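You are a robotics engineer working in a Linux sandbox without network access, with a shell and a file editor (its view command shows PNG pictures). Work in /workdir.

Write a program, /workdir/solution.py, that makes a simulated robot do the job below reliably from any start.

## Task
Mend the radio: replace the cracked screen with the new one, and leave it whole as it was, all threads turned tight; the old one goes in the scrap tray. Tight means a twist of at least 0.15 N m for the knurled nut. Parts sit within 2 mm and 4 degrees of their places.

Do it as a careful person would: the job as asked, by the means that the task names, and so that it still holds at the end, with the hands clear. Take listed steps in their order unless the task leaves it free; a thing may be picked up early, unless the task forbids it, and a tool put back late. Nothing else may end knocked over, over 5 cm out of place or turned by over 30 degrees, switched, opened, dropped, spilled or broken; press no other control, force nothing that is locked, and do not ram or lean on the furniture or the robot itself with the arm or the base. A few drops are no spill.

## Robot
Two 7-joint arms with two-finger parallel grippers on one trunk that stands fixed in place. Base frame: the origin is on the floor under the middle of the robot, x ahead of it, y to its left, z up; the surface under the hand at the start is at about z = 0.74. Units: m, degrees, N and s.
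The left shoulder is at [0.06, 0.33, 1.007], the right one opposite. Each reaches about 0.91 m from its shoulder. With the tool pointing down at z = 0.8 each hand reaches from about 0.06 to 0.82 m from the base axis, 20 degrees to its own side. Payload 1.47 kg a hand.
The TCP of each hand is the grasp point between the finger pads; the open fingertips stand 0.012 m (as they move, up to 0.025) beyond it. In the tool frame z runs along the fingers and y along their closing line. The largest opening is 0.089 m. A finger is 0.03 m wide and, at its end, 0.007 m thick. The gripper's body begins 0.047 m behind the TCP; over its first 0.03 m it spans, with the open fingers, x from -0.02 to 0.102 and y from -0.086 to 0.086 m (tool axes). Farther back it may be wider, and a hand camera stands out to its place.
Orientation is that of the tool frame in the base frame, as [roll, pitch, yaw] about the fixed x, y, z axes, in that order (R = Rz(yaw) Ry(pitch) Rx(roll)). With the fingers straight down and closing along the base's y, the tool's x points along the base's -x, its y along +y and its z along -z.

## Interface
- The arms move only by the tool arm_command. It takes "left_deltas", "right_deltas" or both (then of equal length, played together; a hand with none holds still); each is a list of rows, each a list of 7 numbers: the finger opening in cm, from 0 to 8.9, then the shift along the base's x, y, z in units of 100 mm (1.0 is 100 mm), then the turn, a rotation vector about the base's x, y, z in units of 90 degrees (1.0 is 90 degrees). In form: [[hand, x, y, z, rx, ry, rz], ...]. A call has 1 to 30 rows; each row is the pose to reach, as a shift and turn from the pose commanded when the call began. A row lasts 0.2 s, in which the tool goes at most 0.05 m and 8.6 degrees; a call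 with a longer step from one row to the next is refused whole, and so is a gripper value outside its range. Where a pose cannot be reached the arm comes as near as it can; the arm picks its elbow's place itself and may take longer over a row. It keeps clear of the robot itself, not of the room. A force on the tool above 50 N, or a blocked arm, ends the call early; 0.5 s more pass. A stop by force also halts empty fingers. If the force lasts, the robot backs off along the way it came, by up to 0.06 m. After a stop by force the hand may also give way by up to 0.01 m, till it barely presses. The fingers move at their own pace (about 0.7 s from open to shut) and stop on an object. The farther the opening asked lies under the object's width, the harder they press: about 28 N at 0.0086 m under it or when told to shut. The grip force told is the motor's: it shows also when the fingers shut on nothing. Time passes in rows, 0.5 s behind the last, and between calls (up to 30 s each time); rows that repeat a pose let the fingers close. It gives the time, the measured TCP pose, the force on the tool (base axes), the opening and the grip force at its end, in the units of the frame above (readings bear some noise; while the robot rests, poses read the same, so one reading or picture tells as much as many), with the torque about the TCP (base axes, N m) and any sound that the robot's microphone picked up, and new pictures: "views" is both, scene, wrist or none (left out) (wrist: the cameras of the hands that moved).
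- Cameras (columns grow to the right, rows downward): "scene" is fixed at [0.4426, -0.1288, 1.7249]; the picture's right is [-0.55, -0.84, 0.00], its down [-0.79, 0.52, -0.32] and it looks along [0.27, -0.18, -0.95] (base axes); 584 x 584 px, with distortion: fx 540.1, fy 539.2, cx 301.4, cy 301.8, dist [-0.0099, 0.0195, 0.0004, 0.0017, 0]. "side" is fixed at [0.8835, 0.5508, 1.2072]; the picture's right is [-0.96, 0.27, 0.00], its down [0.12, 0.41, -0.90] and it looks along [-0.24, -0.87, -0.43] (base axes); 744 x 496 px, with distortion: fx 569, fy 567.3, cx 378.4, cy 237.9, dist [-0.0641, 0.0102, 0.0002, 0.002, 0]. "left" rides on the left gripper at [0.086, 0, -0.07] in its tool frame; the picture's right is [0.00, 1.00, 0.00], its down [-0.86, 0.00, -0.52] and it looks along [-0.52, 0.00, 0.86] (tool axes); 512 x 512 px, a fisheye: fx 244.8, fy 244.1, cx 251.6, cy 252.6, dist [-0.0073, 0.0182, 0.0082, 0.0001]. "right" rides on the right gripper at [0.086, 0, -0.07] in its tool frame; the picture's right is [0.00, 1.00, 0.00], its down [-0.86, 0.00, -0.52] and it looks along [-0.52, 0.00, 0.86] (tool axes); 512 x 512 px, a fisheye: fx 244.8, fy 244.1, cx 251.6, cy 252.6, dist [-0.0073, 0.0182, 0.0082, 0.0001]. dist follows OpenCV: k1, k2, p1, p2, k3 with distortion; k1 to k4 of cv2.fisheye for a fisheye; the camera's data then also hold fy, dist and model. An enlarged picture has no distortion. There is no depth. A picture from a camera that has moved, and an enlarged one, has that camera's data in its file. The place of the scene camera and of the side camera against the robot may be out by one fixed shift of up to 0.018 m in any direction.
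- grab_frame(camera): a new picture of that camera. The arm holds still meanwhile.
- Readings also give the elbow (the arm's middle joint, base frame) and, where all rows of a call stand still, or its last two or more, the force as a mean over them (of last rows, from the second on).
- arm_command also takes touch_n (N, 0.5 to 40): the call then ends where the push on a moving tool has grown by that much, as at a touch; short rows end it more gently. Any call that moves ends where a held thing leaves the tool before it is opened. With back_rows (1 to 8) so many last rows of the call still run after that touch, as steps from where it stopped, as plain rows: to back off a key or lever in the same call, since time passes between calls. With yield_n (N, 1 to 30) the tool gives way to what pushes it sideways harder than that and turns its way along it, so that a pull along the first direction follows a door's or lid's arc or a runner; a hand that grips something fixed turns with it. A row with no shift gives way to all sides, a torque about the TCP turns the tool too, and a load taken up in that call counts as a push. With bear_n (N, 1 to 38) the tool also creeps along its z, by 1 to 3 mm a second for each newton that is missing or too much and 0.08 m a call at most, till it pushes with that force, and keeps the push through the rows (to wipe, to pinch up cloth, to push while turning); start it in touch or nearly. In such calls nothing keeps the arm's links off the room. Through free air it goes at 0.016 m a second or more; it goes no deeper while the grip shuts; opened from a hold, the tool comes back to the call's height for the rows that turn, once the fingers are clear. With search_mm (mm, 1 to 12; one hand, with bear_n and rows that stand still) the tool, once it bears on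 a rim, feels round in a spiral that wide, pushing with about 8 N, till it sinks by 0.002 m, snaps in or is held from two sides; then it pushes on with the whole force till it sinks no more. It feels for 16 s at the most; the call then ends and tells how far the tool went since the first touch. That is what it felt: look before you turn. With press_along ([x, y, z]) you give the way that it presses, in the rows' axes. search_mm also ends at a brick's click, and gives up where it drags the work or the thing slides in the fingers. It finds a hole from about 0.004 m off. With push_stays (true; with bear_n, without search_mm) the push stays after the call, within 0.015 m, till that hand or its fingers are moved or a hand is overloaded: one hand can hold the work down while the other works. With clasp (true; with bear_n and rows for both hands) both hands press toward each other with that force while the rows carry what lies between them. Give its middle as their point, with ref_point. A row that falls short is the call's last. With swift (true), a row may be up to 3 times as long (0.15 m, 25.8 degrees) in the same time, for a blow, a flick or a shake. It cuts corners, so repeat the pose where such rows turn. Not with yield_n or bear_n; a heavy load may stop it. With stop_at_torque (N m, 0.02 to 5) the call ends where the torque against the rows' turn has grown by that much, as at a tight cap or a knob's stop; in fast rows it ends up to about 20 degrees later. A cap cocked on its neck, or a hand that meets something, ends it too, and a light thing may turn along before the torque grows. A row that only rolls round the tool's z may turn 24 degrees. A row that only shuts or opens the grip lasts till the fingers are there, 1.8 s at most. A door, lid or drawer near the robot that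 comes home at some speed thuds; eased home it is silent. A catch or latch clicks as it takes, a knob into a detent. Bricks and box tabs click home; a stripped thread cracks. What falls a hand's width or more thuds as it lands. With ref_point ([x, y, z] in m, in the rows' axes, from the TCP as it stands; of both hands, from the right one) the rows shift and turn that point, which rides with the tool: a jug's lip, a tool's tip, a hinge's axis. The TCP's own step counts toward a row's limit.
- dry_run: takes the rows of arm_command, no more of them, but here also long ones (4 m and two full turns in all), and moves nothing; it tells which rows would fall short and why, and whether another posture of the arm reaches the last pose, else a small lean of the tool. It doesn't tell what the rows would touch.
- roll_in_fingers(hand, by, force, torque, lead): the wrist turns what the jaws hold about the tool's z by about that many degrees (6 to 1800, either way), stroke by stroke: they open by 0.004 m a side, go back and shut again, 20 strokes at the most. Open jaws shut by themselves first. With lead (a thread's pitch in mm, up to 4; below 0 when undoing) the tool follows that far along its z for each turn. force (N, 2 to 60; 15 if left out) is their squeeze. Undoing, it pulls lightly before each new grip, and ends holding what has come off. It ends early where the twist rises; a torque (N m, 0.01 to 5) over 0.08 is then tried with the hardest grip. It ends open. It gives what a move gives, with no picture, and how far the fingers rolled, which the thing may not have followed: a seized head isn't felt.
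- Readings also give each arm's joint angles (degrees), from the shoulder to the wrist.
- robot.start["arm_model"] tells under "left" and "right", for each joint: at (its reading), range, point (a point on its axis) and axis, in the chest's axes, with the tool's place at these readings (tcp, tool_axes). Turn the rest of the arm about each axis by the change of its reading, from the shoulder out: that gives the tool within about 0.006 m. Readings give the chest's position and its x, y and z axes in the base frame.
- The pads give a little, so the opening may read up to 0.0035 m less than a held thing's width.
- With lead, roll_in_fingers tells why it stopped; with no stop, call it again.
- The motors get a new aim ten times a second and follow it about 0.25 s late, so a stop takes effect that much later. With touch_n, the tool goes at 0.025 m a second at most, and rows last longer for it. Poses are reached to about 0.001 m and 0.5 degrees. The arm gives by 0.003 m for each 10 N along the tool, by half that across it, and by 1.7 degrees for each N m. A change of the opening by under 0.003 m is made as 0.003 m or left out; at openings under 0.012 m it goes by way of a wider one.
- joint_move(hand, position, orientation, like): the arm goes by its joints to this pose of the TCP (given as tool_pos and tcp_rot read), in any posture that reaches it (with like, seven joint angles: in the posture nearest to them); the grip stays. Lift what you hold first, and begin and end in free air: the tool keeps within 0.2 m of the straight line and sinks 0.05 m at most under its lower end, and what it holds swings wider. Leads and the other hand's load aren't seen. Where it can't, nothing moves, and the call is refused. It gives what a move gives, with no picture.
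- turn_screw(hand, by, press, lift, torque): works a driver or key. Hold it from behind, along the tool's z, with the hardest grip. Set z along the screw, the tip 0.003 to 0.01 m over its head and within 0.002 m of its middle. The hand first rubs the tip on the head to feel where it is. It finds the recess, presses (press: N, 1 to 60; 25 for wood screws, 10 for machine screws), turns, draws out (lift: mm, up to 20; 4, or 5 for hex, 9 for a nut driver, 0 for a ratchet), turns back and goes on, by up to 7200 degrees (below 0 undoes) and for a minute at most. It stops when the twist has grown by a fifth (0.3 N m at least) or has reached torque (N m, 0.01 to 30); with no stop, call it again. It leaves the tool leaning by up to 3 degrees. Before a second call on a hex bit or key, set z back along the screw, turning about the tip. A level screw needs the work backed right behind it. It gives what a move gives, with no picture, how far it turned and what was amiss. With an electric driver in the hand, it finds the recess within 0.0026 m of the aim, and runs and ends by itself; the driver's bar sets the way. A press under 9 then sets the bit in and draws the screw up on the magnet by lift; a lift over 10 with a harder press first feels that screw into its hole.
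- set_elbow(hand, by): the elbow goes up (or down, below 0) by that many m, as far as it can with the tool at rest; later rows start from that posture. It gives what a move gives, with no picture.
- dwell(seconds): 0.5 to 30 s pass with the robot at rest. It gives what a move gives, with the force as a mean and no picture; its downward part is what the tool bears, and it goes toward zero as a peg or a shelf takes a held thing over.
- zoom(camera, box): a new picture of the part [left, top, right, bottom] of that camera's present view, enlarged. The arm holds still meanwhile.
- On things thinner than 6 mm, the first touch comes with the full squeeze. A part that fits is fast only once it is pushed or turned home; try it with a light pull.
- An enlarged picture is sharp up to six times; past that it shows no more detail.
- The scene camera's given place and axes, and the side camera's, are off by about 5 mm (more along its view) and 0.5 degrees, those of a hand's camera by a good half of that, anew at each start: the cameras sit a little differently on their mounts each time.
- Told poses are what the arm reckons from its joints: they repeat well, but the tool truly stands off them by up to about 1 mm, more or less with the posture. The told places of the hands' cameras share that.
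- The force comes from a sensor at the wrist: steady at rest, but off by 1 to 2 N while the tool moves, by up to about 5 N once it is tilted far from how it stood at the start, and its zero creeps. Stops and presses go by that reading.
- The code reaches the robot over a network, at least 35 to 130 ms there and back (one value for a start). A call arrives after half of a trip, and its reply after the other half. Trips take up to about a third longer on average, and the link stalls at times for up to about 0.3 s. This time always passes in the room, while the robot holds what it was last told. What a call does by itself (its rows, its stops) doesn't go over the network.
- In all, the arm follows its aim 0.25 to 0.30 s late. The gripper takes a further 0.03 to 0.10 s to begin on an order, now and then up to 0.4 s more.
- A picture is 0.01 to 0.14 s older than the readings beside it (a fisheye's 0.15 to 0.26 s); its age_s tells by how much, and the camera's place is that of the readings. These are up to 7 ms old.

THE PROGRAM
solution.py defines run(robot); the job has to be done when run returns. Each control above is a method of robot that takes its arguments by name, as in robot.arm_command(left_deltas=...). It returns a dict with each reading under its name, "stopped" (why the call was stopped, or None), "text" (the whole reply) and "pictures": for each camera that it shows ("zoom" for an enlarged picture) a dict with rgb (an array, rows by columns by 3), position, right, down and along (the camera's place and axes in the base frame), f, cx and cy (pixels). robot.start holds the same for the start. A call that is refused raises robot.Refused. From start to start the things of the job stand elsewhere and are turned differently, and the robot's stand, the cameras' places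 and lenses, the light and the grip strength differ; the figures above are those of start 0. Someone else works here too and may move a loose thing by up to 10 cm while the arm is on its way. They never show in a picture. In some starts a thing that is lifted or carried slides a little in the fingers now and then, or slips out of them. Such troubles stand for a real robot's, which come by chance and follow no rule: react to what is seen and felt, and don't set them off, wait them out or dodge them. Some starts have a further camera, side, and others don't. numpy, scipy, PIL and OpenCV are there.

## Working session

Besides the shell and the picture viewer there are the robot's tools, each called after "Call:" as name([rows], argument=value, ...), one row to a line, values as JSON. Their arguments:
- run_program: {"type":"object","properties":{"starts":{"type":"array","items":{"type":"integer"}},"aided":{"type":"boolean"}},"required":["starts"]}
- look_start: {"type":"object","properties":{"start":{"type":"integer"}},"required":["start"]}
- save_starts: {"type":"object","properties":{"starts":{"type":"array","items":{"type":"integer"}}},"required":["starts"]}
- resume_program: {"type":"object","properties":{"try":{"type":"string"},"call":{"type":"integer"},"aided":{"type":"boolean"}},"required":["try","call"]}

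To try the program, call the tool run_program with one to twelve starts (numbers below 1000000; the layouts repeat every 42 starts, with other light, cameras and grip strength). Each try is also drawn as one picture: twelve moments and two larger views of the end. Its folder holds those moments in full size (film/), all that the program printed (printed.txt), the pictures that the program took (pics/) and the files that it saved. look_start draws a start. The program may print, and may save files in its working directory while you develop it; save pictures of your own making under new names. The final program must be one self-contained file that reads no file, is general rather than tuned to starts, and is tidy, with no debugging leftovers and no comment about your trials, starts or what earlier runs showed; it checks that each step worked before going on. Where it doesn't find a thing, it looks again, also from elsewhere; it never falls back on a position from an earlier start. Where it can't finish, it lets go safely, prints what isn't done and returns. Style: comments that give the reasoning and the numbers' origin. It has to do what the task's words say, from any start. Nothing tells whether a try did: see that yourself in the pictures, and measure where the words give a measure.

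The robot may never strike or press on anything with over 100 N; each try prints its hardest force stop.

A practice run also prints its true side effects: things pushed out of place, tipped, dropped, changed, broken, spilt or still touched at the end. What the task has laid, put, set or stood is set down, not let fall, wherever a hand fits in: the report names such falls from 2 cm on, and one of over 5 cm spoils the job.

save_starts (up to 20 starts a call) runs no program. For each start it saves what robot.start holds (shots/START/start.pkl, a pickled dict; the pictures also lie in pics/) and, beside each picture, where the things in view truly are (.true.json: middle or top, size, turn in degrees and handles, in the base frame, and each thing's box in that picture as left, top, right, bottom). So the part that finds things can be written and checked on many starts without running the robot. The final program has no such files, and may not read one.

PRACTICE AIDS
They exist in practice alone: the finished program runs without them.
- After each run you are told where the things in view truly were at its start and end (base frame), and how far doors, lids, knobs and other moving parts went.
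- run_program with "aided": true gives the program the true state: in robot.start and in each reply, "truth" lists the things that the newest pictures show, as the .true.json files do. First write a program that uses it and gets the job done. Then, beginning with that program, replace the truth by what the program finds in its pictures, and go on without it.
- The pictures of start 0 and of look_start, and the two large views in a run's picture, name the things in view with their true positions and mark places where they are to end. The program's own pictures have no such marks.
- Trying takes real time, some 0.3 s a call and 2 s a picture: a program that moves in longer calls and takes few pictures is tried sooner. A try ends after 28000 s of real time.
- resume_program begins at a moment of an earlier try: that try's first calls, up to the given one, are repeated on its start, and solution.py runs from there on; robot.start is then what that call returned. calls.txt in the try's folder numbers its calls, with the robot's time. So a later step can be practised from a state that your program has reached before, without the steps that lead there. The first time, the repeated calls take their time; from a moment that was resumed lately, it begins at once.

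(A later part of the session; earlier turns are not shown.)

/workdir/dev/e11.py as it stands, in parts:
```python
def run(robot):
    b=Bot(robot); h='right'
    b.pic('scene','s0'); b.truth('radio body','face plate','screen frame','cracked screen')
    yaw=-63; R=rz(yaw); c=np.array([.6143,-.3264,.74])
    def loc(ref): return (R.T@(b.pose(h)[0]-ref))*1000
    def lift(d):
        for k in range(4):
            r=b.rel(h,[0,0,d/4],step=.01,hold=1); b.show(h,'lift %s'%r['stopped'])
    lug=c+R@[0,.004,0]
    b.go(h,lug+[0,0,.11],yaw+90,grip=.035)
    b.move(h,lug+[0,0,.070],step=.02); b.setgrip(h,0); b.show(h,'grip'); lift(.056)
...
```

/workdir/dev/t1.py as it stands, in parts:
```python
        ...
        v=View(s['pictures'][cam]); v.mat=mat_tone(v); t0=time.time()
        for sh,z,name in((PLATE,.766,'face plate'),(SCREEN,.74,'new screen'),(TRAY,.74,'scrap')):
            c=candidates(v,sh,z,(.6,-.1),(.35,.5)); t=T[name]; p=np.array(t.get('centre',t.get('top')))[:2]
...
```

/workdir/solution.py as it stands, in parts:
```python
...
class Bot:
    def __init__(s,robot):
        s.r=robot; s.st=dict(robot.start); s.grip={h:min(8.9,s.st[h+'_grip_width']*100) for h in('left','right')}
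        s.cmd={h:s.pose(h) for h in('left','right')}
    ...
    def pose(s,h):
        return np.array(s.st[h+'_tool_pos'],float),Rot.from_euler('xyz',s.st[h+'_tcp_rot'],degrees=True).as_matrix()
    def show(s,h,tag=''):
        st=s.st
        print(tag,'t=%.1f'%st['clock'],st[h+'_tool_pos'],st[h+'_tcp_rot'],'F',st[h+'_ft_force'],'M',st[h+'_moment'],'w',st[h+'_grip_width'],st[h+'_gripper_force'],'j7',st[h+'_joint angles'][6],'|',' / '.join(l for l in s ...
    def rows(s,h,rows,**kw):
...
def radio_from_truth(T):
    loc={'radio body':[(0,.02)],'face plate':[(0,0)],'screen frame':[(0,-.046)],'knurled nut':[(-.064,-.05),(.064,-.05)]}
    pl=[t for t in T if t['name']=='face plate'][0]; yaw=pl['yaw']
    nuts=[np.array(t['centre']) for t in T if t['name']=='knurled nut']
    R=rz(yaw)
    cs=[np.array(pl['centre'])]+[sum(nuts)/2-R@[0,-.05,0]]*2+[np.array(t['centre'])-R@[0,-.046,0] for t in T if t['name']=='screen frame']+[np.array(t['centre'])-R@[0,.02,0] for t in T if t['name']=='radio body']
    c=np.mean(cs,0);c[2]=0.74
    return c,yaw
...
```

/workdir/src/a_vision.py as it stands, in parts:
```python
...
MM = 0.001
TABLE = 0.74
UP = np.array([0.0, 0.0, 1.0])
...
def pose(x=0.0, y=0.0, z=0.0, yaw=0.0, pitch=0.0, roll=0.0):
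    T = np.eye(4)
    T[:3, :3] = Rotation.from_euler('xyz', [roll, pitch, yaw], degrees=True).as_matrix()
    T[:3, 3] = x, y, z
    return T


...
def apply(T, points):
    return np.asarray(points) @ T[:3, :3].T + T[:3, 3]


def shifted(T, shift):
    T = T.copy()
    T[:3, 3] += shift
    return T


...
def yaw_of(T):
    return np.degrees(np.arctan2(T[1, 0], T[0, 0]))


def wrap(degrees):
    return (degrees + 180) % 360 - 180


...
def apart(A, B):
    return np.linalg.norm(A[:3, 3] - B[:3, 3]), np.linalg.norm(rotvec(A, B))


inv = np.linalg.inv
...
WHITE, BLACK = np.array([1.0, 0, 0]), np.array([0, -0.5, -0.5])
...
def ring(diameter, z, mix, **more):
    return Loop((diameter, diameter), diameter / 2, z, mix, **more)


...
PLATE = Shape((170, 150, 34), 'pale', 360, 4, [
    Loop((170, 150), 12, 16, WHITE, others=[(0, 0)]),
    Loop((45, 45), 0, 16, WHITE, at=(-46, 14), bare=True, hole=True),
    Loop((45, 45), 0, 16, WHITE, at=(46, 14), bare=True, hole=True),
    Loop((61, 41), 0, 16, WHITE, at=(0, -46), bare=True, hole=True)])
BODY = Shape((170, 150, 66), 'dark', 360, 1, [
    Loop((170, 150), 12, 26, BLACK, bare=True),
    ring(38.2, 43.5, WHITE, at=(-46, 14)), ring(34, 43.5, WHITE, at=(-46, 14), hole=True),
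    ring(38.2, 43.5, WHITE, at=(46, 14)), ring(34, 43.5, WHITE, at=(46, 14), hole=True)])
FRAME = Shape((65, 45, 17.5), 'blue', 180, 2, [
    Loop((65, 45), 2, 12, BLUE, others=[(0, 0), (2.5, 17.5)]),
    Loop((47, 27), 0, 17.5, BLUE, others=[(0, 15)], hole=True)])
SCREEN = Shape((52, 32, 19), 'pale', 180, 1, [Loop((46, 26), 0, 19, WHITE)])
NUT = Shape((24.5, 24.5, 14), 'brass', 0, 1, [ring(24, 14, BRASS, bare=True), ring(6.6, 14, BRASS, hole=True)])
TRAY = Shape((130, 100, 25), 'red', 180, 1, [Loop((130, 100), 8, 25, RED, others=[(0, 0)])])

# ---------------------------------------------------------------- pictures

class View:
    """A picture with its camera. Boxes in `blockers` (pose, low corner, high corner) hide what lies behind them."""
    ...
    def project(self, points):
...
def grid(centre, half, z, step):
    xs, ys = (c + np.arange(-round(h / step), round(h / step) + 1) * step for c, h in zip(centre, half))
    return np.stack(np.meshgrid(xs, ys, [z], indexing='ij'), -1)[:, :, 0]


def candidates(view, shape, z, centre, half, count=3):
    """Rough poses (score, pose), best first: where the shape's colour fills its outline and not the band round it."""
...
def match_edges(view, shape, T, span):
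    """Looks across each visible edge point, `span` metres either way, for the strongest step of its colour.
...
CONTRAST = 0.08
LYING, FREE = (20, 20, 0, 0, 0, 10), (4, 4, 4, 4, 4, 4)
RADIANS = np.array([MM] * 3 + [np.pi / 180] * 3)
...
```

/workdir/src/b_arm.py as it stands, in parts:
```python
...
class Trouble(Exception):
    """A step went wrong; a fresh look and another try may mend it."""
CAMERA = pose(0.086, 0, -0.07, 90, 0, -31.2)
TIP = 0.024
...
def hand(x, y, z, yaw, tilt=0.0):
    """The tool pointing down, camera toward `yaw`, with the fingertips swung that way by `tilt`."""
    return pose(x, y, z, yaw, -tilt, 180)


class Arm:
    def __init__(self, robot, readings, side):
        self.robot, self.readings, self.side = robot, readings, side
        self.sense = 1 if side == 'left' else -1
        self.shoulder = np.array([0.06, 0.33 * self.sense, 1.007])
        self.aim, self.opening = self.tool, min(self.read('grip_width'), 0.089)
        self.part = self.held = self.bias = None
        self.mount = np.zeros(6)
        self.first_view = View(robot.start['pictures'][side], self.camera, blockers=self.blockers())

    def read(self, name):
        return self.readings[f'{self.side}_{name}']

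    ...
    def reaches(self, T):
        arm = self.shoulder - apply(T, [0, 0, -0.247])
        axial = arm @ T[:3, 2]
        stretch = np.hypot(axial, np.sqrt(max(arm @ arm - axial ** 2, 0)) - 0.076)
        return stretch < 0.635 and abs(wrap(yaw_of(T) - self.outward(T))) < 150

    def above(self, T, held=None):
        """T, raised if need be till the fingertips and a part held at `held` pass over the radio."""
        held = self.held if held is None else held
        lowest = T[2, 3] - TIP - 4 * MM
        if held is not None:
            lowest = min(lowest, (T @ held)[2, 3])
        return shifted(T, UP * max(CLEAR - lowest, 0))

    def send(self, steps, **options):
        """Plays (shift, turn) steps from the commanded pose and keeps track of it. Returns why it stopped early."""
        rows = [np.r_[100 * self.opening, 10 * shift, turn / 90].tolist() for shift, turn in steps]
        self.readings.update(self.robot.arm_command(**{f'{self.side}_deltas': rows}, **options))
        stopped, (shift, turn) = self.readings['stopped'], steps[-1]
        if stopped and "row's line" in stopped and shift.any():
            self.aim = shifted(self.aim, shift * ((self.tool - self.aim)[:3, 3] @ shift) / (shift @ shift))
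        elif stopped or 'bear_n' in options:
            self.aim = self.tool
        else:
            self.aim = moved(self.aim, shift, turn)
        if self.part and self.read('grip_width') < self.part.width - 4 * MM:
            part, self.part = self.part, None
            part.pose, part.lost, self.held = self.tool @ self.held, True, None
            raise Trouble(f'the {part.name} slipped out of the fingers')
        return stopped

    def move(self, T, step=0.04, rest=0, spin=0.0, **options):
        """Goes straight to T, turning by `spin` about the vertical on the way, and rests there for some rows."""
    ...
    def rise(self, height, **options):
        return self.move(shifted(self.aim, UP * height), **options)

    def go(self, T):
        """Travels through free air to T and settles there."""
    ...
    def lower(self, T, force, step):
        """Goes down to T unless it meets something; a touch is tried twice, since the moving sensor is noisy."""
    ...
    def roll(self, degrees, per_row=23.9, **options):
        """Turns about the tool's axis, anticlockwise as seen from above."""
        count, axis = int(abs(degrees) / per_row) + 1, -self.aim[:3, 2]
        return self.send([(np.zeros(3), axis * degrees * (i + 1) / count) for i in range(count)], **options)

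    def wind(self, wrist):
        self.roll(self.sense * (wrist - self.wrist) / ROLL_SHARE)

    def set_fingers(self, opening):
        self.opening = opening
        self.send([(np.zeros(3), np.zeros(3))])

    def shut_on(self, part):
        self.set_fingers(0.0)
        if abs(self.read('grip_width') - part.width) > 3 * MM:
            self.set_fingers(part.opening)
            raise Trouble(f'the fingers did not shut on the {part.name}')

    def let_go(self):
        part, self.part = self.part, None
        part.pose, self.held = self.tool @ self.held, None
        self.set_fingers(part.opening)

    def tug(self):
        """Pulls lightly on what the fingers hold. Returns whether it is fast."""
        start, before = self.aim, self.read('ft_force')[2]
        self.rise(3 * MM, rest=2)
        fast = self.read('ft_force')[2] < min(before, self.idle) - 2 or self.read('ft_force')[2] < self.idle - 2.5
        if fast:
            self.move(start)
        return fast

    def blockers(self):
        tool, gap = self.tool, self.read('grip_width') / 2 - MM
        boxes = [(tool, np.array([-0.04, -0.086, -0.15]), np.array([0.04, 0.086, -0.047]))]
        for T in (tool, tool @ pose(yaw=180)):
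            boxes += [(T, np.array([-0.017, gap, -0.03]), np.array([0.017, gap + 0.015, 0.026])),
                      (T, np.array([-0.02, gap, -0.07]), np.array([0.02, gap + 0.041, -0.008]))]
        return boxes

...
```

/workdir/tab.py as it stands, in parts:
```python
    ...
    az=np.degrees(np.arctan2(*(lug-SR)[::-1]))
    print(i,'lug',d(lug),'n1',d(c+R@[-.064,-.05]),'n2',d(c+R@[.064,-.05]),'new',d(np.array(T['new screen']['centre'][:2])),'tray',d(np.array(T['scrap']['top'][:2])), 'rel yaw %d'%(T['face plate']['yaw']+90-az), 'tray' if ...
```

```bash
cd /workdir && python - <<'E'
s=open('src/b_arm.py').read()
a=s.index('    def shut_on'); b=s.index('    def blockers')
s=s[:a]+'''    def shut_on(self, part):
        self.idle = self.read('ft_force')[2], self.read('moment')[2]
        self.set_fingers(0.0)
        if abs(self.read('grip_width') - part.width) > 3 * MM:
            self.set_fingers(part.opening)
            raise Trouble(f'the fingers did not shut on the {part.name}')

    def let_go(self):
        part, self.part = self.part, None
        part.pose, self.held = self.tool @ self.held, None
        self.set_fingers(part.opening)

    def tug(self):
        """Pulls lightly on what the fingers hold. Returns whether it is fast."""
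        start = self.aim
        for _ in range(2):
            self.rise(3 * MM, rest=2)
            if self.read('ft_force')[2] < self.idle[0] - 1.7:
                self.move(start)
                return True
        return False

'''+s[b:]
s=s.replace("self.part = self.held = self.bias = None","self.part = self.held = self.bias = self.idle = None")
open('src/b_arm.py','w').write(s)
E
cat > src/c_job.py <<'E'


# ---------------------------------------------------------------- the things and how they are held

class Thing:
    def __init__(self, name, shape):
        self.name, self.shape = name, shape
        self.pose = self.spot = None
        self.fitted = self.lost = False


class Part(Thing):
    def __init__(self, name, shape, seat, width, opening, tips, yaws, entry, grip_y=0, fitted=True):
        super().__init__(name, shape)
        self.seat = pose(*np.array(seat) * MM)
        self.width, self.opening, self.tips, self.entry = np.array([width, opening, tips, entry]) * MM
        self.yaws, self.grip_y, self.fitted, self.turned = yaws, grip_y * MM, fitted, 0

    def grasp(self, yaw, tilt):
        """The tool's pose in the part's axes."""
        return hand(0, self.grip_y, self.tips + 0.01 * np.sin(np.radians(tilt)), yaw, tilt) @ pose(z=-TIP)


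def nearest_like(T, shape, reference):
    """Of the poses that look the same as T, the one turned least from the reference."""
    turn = wrap(yaw_of(reference) - yaw_of(T))
    return T @ pose(yaw=round(turn / shape.period) * shape.period if shape.period else turn)


def recognise(view, shape, guess, half):
    """The best fit (pose, support) of the shape near the guess."""
    loose = (20, 20, 2, 0, 0, 10)
    best = fit(view, shape, guess, loose)
    if best[1] < SURE:
        for _, rough in candidates(view, shape, guess[2, 3], guess[:2, 3], (half, half), 2):
            for flip in (0, 180) if shape.period == 360 else (0,):
                best = max(best, fit(view, shape, rough @ pose(yaw=flip), loose, (8, 4, 2, 1, 0.6)), key=lambda b: b[1])
    T = nearest_like(best[0], shape, guess)
    T[2, 3] = guess[2, 3]
    return T, best[1]


def on_mat(view, shape, T):
    """Whether mat shows round the shape, as it doesn't round the drawings of the instruction sheet."""
    colours = view.colours(apply(pose(*T[:2, 3], TABLE), ring(2000 * shape.radius + 40, 0, WHITE).points)[None])
    return (colours == 'mat').sum() > 0.5 * (colours != '').sum()


SURE, LIKELY = 0.85, 0.6
STROKE = 300
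PITCH = 1 * MM
AREA = (0.6, -0.1), (0.4, 0.65)


class Job:
    def __init__(self, robot):
        self.robot, readings = robot, dict(robot.start)
        self.left, self.right = Arm(robot, readings, 'left'), Arm(robot, readings, 'right')
        self.parked = set()
        self.body, self.tray = Thing('radio', BODY), Thing('scrap tray', TRAY)
        self.nuts = [Part(f'{side} nut', NUT, (x, -50, 42), 24.3, 40, 4, range(0, 360, 30), 9)
                     for side, x in (('left', -64), ('right', 64))]
        self.plate = Part('face plate', PLATE, (0, 0, 26), 14.1, 35, 20, (90, -90), 13, grip_y=4)
        self.frame = Part('screen frame', FRAME, (0, -46, 26), 45.1, 62, 3, (0, 180), 14)
        self.old, self.new = (Part(name, SCREEN, (0, -46, 21), 31.8, 50, 8, (0, 180), 5, fitted=fitted)
                              for name, fitted in (('cracked screen', True), ('new screen', False)))
        self.parts = [*self.nuts, self.plate, self.frame, self.old, self.new]
        self.ground = grid(*AREA, TABLE, 5 * MM)
        self.mat = np.zeros(self.ground.shape[:2], bool)
        for view in (View(robot.start['pictures']['scene']), self.left.first_view, self.right.first_view):
            self.note_mat(view)

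    # ------------------------------------------------------------ room to work

    def park(self, arm):
        if arm not in self.parked:
            T = hand(0.33, 0.45 * arm.sense, 1.05, 0)
            turn = np.clip(arm.sense * arm.wrist, -140, 140)
            arm.go(hand(*T[:3, 3], arm.outward(T) + turn))
            self.parked.add(arm)

    def use(self, arm):
        self.park(self.left if arm is self.right else self.right)
        self.parked.discard(arm)
        return arm

    def note_mat(self, view):
        self.mat |= view.colours(self.ground) == 'mat'
        return view

    def free_spot(self, part, near, usable):
        """The place nearest to `near` with bare mat round it, of those that are usable."""
        mat = cv2.medianBlur(self.mat.astype(np.uint8), 3)
        room = cv2.distanceTransform(np.pad(mat, 1), cv2.DIST_L2, 5)[1:-1, 1:-1] * 5 * MM
        for thing in [self.body, self.tray, *self.parts]:
            for T in (thing.pose, thing.spot):
                if thing is not part and T is not None and not thing.fitted:
                    room = np.minimum(room, np.linalg.norm((self.ground - T[:3, 3])[..., :2], axis=-1) - thing.shape.radius)
        want = max(part.shape.radius + 0.03, 0.085)
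        cost = np.linalg.norm((self.ground - near[:3, 3])[..., :2], axis=-1) + 10 * np.maximum(want - room, 0)
        for i, j in zip(*np.unravel_index(np.argsort(cost, axis=None), cost.shape)):
            if room[i, j] > want - 0.03 and usable(pose(*self.ground[i, j])):
                return pose(*self.ground[i, j])
        raise Trouble(f'no free place for the {part.name}')

    # ------------------------------------------------------------ finding things

    def others_at(self, thing, T):
        return any(other is not thing and other.shape is thing.shape and other.pose is not None
                   and apart(other.pose, T)[0] < thing.shape.radius for other in self.parts)

    def guesses(self, arm, thing, z):
        """Where the thing may be: where it was, then what wider and wider pictures suggest."""
        def suggested(view, centre, half):
            for score, T in candidates(self.note_mat(view), thing.shape, z, centre, half, 4):
                if score > 0.25 and on_mat(view, thing.shape, T) and not self.others_at(thing, T):
                    yield T

        if thing.pose is not None:
            last = pose(*thing.pose[:2, 3], z, yaw_of(thing.pose))
            yield last
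            overhead = arm.viewpoint(PLATE, shifted(last, 0.05 * UP))
            if overhead is not None:
                self.use(arm).go(overhead)
                yield from suggested(arm.view(), last[:2, 3], (0.14, 0.14))
        self.park(self.left)
        self.park(self.right)
        yield from suggested(View(self.robot.grab_frame(camera='scene')['pictures']['scene']), *AREA)
        for looker, y in ((self.right, -0.45), (self.right, -0.15), (self.left, 0.15)):
            self.use(looker).go(hand(0.5, y, 1.0, 0, 30))
            yield from suggested(looker.view(), (0.6, y), (0.35, 0.3))

    def look(self, arm, thing, T):
        """Looks closely at where the thing is thought to be. Returns its pose, or None if it isn't there."""
        margin = 0.03
        for _ in range(3):
            viewpoint = arm.viewpoint(thing.shape, T)
            if viewpoint is None:
                return None
            self.use(arm).go(viewpoint)
            guess, view = T, arm.view(thing.shape, T, margin)
            T, support = recognise(view, thing.shape, guess, margin)
            if support < (0.35 if apart(T, guess)[0] > 0.01 else LIKELY):
                return None
            if support > LIKELY and apart(T, guess)[0] < 0.01:
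                return T
        return None

    def find(self, thing, arm=None, z=TABLE):
        arm = arm or self.right
        for guess in self.guesses(arm, thing, z):
            T = self.look(arm, thing, guess)
            if T is not None:
                thing.pose, thing.lost = T, False
                return T
        raise Trouble(f'the {thing.name} is nowhere to be seen')

    def place_radio(self, T):
        self.body.pose = T
        for part in self.parts:
            if part.fitted:
                part.pose = T @ part.seat

    def find_radio(self):
        if self.plate.fitted:
            self.place_radio(self.find(self.plate, z=TABLE + self.plate.seat[2, 3]) @ inv(self.plate.seat))
        else:
            self.place_radio(self.find(self.body))

    def check_radio(self, arm):
        """Measures the radio again from where the hand is, past the part that it holds."""
        shape, seat = (PLATE, self.plate.seat) if self.plate.fitted else (BODY, np.eye(4))
        T, support = fit(arm.view(shape, self.body.pose @ seat), shape, self.body.pose @ seat)
        if support < LIKELY:
            raise Trouble('the radio is not where it was')
        self.place_radio(T @ inv(seat))

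    def calibrate(self):
        arm, sightings = self.right, []
        self.find_radio()
        plate = self.plate.pose
        outward = arm.outward(plate)
        for turn, back in ((-110, 0), (0, 0.06), (0, 0), (110, 0)):
            T = hand(*plate[:2, 3], plate[2, 3] + 0.15, outward + turn)
            while back > 0 or not arm.reaches(T):
                T, back = shifted(T, pose(yaw=outward)[:3, 0] * -0.01), back - 0.01
            arm.go(T)
            view = arm.view(PLATE, plate, 0.015)
            rough, _ = fit(view, PLATE, plate, spans=(8, 6, 4))
            seen, support = fit(view, PLATE, rough, (5, 5, 5, 1, 1, 1), (3, 2, 1, 0.6))
            if support < LIKELY:
                raise Trouble('the radio is not where it was')
            sightings.append((arm.tool @ CAMERA, arm.tool @ CAMERA @ inv(view.camera) @ seen))
            if back > -0.02 or turn:
                self.note_mat(arm.view())
        mount, misfit = calibrate(sightings, plate[2, 3])
        if misfit > 5:
            raise Trouble('the pictures of the radio disagree')
        arm.mount = mount

    def survey(self):
        self.calibrate()
        self.find(self.tray)
        self.find(self.new)

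    # ------------------------------------------------------------ taking and setting down

    def choose_grasp(self, arm, part, places, most_tilt=55):
        """The least tilted grasp with which the arm reaches the part at all these places, or None."""
        for tilt in range(0, most_tilt + 1, 5):
            for yaw in sorted(part.yaws, key=lambda y: abs(wrap(y + yaw_of(places[0]) - arm.outward(places[0])))):
                grasp = part.grasp(yaw, tilt)
                if all(self.serves(arm, grasp, T) for T in places):
                    return grasp
        return None

    @staticmethod
    def serves(arm, grasp, T):
        return arm.reaches(T @ grasp) and arm.reaches(arm.above(T @ grasp, inv(grasp)))

    def pick(self, arm, part, grasp):
        if grasp is None:
            raise Trouble(f'the {part.name} is out of reach')
        tool = part.pose @ grasp
        self.use(arm).opening = part.opening
        arm.go(arm.above(tool))
        if not arm.lower(tool, 5, 5 * MM):
            raise Trouble(f'something is in the way of the fingers at the {part.name}')
        arm.shut_on(part)
        self.take_hold(arm, part)
        arm.move(arm.above(arm.aim), step=0.008)

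    def take_hold(self, arm, part):
        """Measures how the part lies in the fingers while it still stands level at a known height."""
        arm.rise(0, rest=1)
        view = arm.view(part.shape, part.pose)
        level, _ = fit(view, part.shape, part.pose, (3, 3, 0, 0, 0, 3), (3, 2, 1, 0.6))
        free, support = fit(view, part.shape, level, FREE, (2, 1, 0.6))
        if support < LIKELY:
            arm.set_fingers(part.opening)
            raise Trouble(f'the fingers are not on the {part.name} as they should be')
        arm.part, arm.held, arm.bias = part, inv(arm.tool) @ level, inv(free) @ level
        part.fitted = False

    def check_hold(self, arm):
        """Measures the held part again, since it may have slid."""
        shape, expected = arm.part.shape, arm.tool @ arm.held @ inv(arm.bias)
        view = arm.view(shape, expected, 12 * MM, past_part=False)
        seen, support = fit(view, shape, expected, FREE, (2, 1, 0.6))
        if support < SURE:
            seen, support = max((seen, support), fit(view, shape, expected, FREE, (8, 6, 4, 2, 1, 0.6)), key=lambda b: b[1])
        if support < LIKELY:
            return False
        arm.held = inv(arm.tool) @ seen @ arm.bias
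        return True

    def set_down(self, arm, T):
        part = arm.part
        arm.go(arm.above(T @ inv(arm.held)))
        self.check_hold(arm)
        tool = T @ inv(arm.held)
        arm.go(arm.above(tool))
        if arm.lower(shifted(tool, 0.012 * UP), 4, 5 * MM):
            arm.lower(shifted(tool, -0.008 * UP), 2.5, 2 * MM)
        if arm.tool[2, 3] > tool[2, 3] + 6 * MM:
            self.mat[np.linalg.norm((self.ground - T[:3, 3])[..., :2], axis=-1) < part.shape.radius] = False
            part.spot = None
            raise Trouble(f'the {part.name} met something on its way down')
        arm.let_go()
        part.pose, part.spot = T, None
        arm.move(arm.above(arm.aim), step=0.02)

    def set_aside(self, arm):
        part, grasp = arm.part, inv(arm.held)
        turn = pose(yaw=yaw_of(arm.tool @ arm.held))
        if part.spot is None or not self.serves(arm, grasp, part.spot @ turn):
            part.spot = self.free_spot(part, arm.tool, lambda T: self.serves(arm, grasp, T @ turn))
        self.set_down(arm, part.spot @ turn)

    def relay(self, part, arm, taker, near):
        """Sets the held part down where the other hand, or the same one held otherwise, takes it easily."""
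        grasp = inv(arm.held)

        def lying(T):
            T = T @ pose(yaw=taker.outward(T))
            return min((T, T @ pose(yaw=180)), key=lambda P: abs(wrap(yaw_of(P @ grasp) - arm.outward(P))))

        self.set_down(arm, lying(self.free_spot(part, near, lambda T: self.serves(arm, grasp, lying(T)) and
                                                self.choose_grasp(taker, part, [lying(T)], 0) is not None)))

    def locate(self, part):
        if part.fitted:
            self.find_radio()
        else:
            self.find(part)

    # ------------------------------------------------------------ taking the radio apart

    def over_stud(self, nut, wrist):
        arm = self.use(self.right)
        self.find_radio()
        arm.opening = nut.opening
        stud = pose(*nut.pose[:3, 3], arm.outward(nut.pose)) @ nut.grasp(0, 0)
        arm.go(arm.above(stud))
        arm.wind(wrist)
        stud = hand(*stud[:3, 3], yaw_of(arm.aim))
        arm.go(arm.above(stud))
        if not arm.lower(shifted(stud, UP * PITCH * max(nut.turned, 0) / 360), 5, 5 * MM):
            raise Trouble(f'something is in the way of the fingers at the {nut.name}')
        return arm

    def unscrew(self, nut):
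        if self.plate.spot is None:
            self.plate.spot = self.free_spot(self.plate, self.body.pose, lambda T: self.choose_grasp(
                self.right, self.plate, [T @ pose(yaw=yaw_of(self.body.pose))], 0) is not None)
        if not nut.fitted:
            return self.find(nut)
        arm = self.over_stud(nut, 140)
        while True:
            arm.shut_on(nut)
            arm.roll(STROKE)
            nut.turned += STROKE
            if not arm.tug():
                break
            arm.set_fingers(nut.opening)
            if nut.turned > 15 * STROKE:
                raise Trouble(f'the {nut.name} does not come off')
            arm.roll(-STROKE)
            arm.rise(PITCH * STROKE / 360)
        arm.part, arm.held, arm.bias, nut.fitted = nut, inv(nut.grasp(0, 0)), np.eye(4), False
        arm.move(arm.above(arm.aim), step=0.008)
        arm.wind(0)
        self.set_aside(arm)

    def remove(self, part):
        self.locate(part)
        if part.fitted:
            self.pick(self.right, part, self.choose_grasp(self.right, part, [part.pose], 15))
            self.set_aside(self.right)

    def bin_place(self, arm, grasp):
        """How the screen is to lie in the tray when this arm holds it so."""
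        outward = arm.outward(self.tray.pose)
        return pose(*self.tray.pose[:2, 3], TABLE + 4 * MM, outward - yaw_of(grasp)) @ pose(yaw=0)

    def bin_grasp(self, arm, most_tilt):
        screen = self.old
        for tilt in range(0, most_tilt + 1, 5):
            for yaw in sorted(screen.yaws, key=lambda y: abs(wrap(y + yaw_of(screen.pose) - arm.outward(screen.pose)))):
                grasp = screen.grasp(yaw, tilt)
                if self.serves(arm, grasp, screen.pose) and self.serves(arm, grasp, self.bin_place(arm, grasp)):
                    return grasp
        return None

    def scrap(self):
        screen = self.old
        self.find(self.tray)
        arm = min((self.right, self.left), key=lambda arm: max(apart(pose(*arm.shoulder), self.tray.pose)[0], 0.72))
        self.locate(screen)
        if self.bin_grasp(arm, 0 if screen.fitted else 55) is None or (screen.fitted and arm is self.left):
            self.pick(self.right, screen, self.choose_grasp(self.right, screen, [screen.pose]))
            self.relay(screen, self.right, arm, self.tray.pose)
            self.find(screen, arm)
        self.pick(arm, screen, self.bin_grasp(arm, 55))
        arm.go(arm.above(self.bin_place(arm, inv(arm.held)) @ inv(arm.held)))
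        T, support = recognise(arm.view(TRAY, self.tray.pose, 0.02), TRAY, self.tray.pose, 0.02)
        if support < LIKELY:
            raise Trouble('the scrap tray is not where it was')
        self.tray.pose = T
        self.set_down(arm, self.bin_place(arm, inv(arm.held)))
        if self.look(arm, screen, screen.pose) is None:
            raise Trouble('the cracked screen does not show in the tray')

    # ------------------------------------------------------------ putting it together

    def fetch(self, part):
        """Picks the part up with the right hand such that it can be fitted, by way of a nearer place if need be."""
        def fitting_grasp():
            seat = self.body.pose @ part.seat
            seats = [seat @ pose(yaw=yaw) for yaw in range(0, 360, part.shape.period or 30)]
            seats.sort(key=lambda T: abs(wrap(yaw_of(T) - yaw_of(part.pose))))
            most_tilt = 15 if part is self.plate else 0
            for seat in seats:
                grasp = self.choose_grasp(self.right, part, [part.pose, seat], most_tilt)
                if grasp is not None:
                    return grasp, seat
            return None, None

        self.find_radio()
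        self.find(part)
        if fitting_grasp()[0] is None:
            for most_tilt, arm in product((20, 55), (self.right, self.left)):
                grasp = self.choose_grasp(arm, part, [part.pose], most_tilt)
                if grasp is not None:
                    break
            if arm is self.left:
                self.find(part, arm)
            self.pick(arm, part, grasp)
            self.relay(part, arm, self.right, self.body.pose)
            self.find(part)
        grasp, seat = fitting_grasp()
        self.pick(self.right, part, grasp)
        return inv(self.body.pose) @ seat

    def height_over(self, seat):
        return (self.right.tool @ self.right.held - seat)[2, 3]

    def install(self, part):
        arm = self.right
        place = self.fetch(part)
        hover = arm.above(self.body.pose @ place @ inv(arm.held))
        arm.go(hover @ pose(-0.1 if part is self.plate else 0))
        self.check_radio(arm)
        if not self.check_hold(arm):
            raise Trouble(f'the {part.name} has slid in the fingers')
        seat = self.body.pose @ place
        tool = seat @ inv(arm.held)
        arm.go(arm.above(tool))
        if arm.lower(shifted(tool, (part.entry + 4 * MM) * UP), 4, 5 * MM):
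            arm.lower(shifted(tool, -4 * MM * UP), 3, 2 * MM)
        for _ in range(3):
            if not 2 * MM < self.height_over(seat) < part.entry + 3 * MM:
                break
            arm.send([(np.zeros(3), np.zeros(3))] * 5, bear_n=5, search_mm=3, press_along=[0, 0, -1])
        if self.height_over(seat) > 2 * MM:
            raise Trouble(f'the {part.name} does not go into its seat')
        arm.let_go()
        part.fitted = True

    def start_nut(self, nut):
        arm = self.right
        self.fetch(nut)

        def tool():
            stud, held = self.body.pose @ nut.seat, arm.aim @ arm.held
            return shifted(arm.aim, (stud - held)[:3, 3])

        stud = self.body.pose @ nut.seat
        arm.go(arm.above(hand(*tool()[:3, 3], arm.outward(stud))))
        self.check_radio(arm)
        arm.wind(-140)
        arm.go(arm.above(hand(*tool()[:3, 3], yaw_of(arm.aim))))
        if not self.check_hold(arm):
            raise Trouble(f'the {nut.name} has slid in the fingers')
        if arm.lower(shifted(tool(), (nut.entry + 4 * MM) * UP), 4, 5 * MM):
            arm.lower(tool(), 3, 2 * MM)
        arm.rise(-MM)
        arm.roll(-STROKE)
        if not arm.tug():
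            raise Trouble(f'the {nut.name} did not catch its thread')
        arm.let_go()
        nut.fitted, nut.turned = True, nut.turned - STROKE

    def tighten(self, nut):
        arm = self.over_stud(nut, -140)
        arm.shut_on(nut)
        room, firm, feel = STROKE, 0, 0
        while firm < 3:
            if nut.turned < -3 * STROKE:
                raise Trouble(f'the {nut.name} does not come tight')
            if room < 6:
                arm.set_fingers(nut.opening)
                arm.roll(STROKE - room)
                arm.shut_on(nut)
                room = STROKE
            before = yaw_of(arm.aim)
            if feel > 0:
                arm.roll(-6)
                twist = arm.read('moment')[2] - arm.idle[1]
                firm += twist >= 0.2
                feel = 8 if twist > 0.1 else feel - 1
            else:
                feel = 8 * bool(arm.roll(-room, 23.9 if nut.turned > 3 * STROKE else 10, stop_at_torque=0.2))
            turn = (before - yaw_of(arm.aim) + 20) % 360 - 20
            room, nut.turned = room - turn, nut.turned - turn
        arm.set_fingers(nut.opening)

    # ------------------------------------------------------------ the whole job

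    def steps(self):
        yield 'find the radio, the new screen and the tray', self.survey
        for nut in self.nuts:
            yield f'unscrew the {nut.name}', partial(self.unscrew, nut)
        for part in (self.plate, self.frame):
            yield f'take out the {part.name}', partial(self.remove, part)
        yield 'put the cracked screen in the scrap tray', self.scrap
        for part in (self.new, self.frame, self.plate):
            yield f'fit the {part.name}', partial(self.install, part)
        for nut in self.nuts:
            yield f'start the {nut.name}', partial(self.start_nut, nut)
            yield f'tighten the {nut.name}', partial(self.tighten, nut)

    def free_hands(self):
        for arm in (self.right, self.left):
            if arm.part:
                self.set_aside(arm)
            elif arm.opening < 0.03:
                arm.set_fingers(0.04)


def run(robot):
    job = Job(robot)
    steps = list(job.steps())
    for number, (name, step) in enumerate(steps):
        for _ in range(5):
            try:
                job.free_hands()
                step()
                print(f'done: {name}')
                break
            except Trouble as trouble:
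                print(f'{name}: {trouble}')
        else:
            print('not done:', '; '.join(name for name, _ in steps[number:]))
            break
    job.free_hands()
    job.park(job.right)
    job.park(job.left)
E
sed -i '1i from functools import partial\nfrom itertools import product\n' src/a_vision.py
cat > dev/hook.py <<'E'


# ======== development hook
import time as _time, pickle as _pickle, traceback as _tb, sys as _sys
np.set_printoptions(precision=2, suppress=True, linewidth=220)
_S = dict(n=0, job=None)
_NAMES = {id(v): k for k, v in list(globals().items()) if isinstance(v, Shape)}
def _show(T): return '(%.1f %.1f %.1f | %.1f %.1f %.1f)' % (*(T[:3, 3] * 1000), *Rotation.from_matrix(T[:3, :3]).as_euler('xyz', degrees=True))
def _log(*a): print('  [%6.1f #%d]' % (_S['job'].right.readings['clock'] if _S['job'] else 0, _S['n']), *a)
_fit = fit
def fit(view, shape, T, loose=LYING, spans=(4, 2, 1, 0.6)):
    P, q = _fit(view, shape, T, loose, spans)
    _log('fit', _NAMES.get(id(shape)), _sys._getframe(1).f_code.co_name, _show(P), 'd', _show(inv(T) @ P), 'q %.2f' % q, 'pic', getattr(view, 'number', '-'))
    if hasattr(view, 'number') and q >= getattr(view, 'best', -1):
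        view.best = q
        im = (255 * np.clip(view.picture['rgb'] / 255 * 1.5, 0, 1) ** .8).astype(np.uint8)[..., ::-1].copy()
        pts, ac, fo, c, off = match_edges(view, shape, P, MM)
        for p, cc, o in zip(view.project(apply(P, pts)), c, off):
            cv2.circle(im, tuple(np.round(p * 8).astype(int)), 8, (0, 255, 0) if cc > CONTRAST and abs(o) < .6 * MM else (0, 0, 255), -1, cv2.LINE_AA, 3)
        cv2.imwrite('f%04d.jpg' % view.number, im)
    return P, q
_view = Arm.view
def _v(self, *a, **k):
    v = _view(self, *a, **k); v.number = _S['n']
    _pickle.dump(dict(picture={k: x for k, x in v.picture.items() if k != 'rgb'}, png=cv2.imencode('.png', v.picture['rgb'])[1], camera=v.camera, mat=v.mat, blockers=v.blockers, tool=self.tool), open('v%04d.pkl' % v.number, 'wb'))
    return v
Arm.view = _v
class _Robot:
    def __init__(s, r): s._r, s.start, s.Refused = r, r.start, r.Refused
    def __getattr__(s, name):
        def call(**k):
            _S['n'] += 1
            r = getattr(s._r, name)(**k)
            if name == 'arm_command':
                h = 'left' if 'left_deltas' in k else 'right'; rows = k[h + '_deltas']
                opts = {a: b for a, b in k.items() if 'deltas' not in a}
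                print('    [%6.1f #%d]' % (r['clock'], _S['n']), h[0], _sys._getframe(2).f_code.co_name, len(rows), np.array(rows[-1]) * [1, 100, 100, 100, 90, 90, 90], opts or '', '->', np.array(r[h + '_tool_pos']) * 1000, r[h + '_tcp_rot'], 'F', r[h + '_ft_force'], 'Mz', r[h + '_moment'][2], 'w', r[h + '_grip_width'], 'j', r[h + '_joint angles'][1], r[h + '_joint angles'][6], '|', ' / '.join(r['text'].split('chest axes')[1].split('\n')[1:])[:330].replace("the force on the tool changed by as much as was asked; the commanded pose now lies on the row's line, as far along as the tool got", 'TOUCH'))
            return r
        return call
_init = Job.__init__
def _i(self, robot): _init(self, robot); _S['job'] = self
Job.__init__ = _i
_cal = calibrate
def calibrate(s, z):
    m, r = _cal(s, z); _log('mount', m / RADIANS, 'misfit %.1f' % r); return m, r
_spot = Job.free_spot
def _fs(self, part, near, usable):
    T = _spot(self, part, near, usable); _log('spot', part.name, _show(T))
    im = cv2.cvtColor(self.mat.astype(np.uint8) * 120, cv2.COLOR_GRAY2BGR)
    for t, P in [(t, P) for t in [self.body, self.tray, *self.parts] for P in (t.pose, t.spot) if P is not None] + [(part, T)]:
        cv2.circle(im, tuple(np.round((P[1::-1, 3] - self.ground[0, 0, 1::-1]) / .005).astype(int)), int(t.shape.radius / .005), (0, 0, 255) if P is T else (0, 255, 255))
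    cv2.imwrite('spot%04d.png' % _S['n'], im[::-1, ::-1])
    return T
Job.free_spot = _fs
_ch = Job.check_hold
def _c(self, arm):
    h = arm.held; r = _ch(self, arm); _log('hold', arm.part.name, r, _show(h), '->', _show(arm.held)); return r
Job.check_hold = _c
_run = run
def run(robot):
    try: _run(_Robot(robot))
    except Exception: print(_tb.format_exc())
    print('END clock', _S['job'].right.readings['clock'], 'calls', _S['n'])
E
cat > build.sh <<'E'
#!/bin/bash
# usage: build.sh [dev] [extra file]
cd /workdir
cat src/a_vision.py src/b_arm.py src/c_job.py > src/all.py
if [ "$1" = dev ]; then cat src/all.py dev/hook.py $2 > solution.py; else cp src/all.py solution.py; fi
python -c "import solution" && wc -l solution.py
E
chmod +x build.sh; ./build.sh dev; python -m pyflakes src/all.py 2>&1 | head
```

```text
1071 solution.py
python3.13: No module named pyflakes
```

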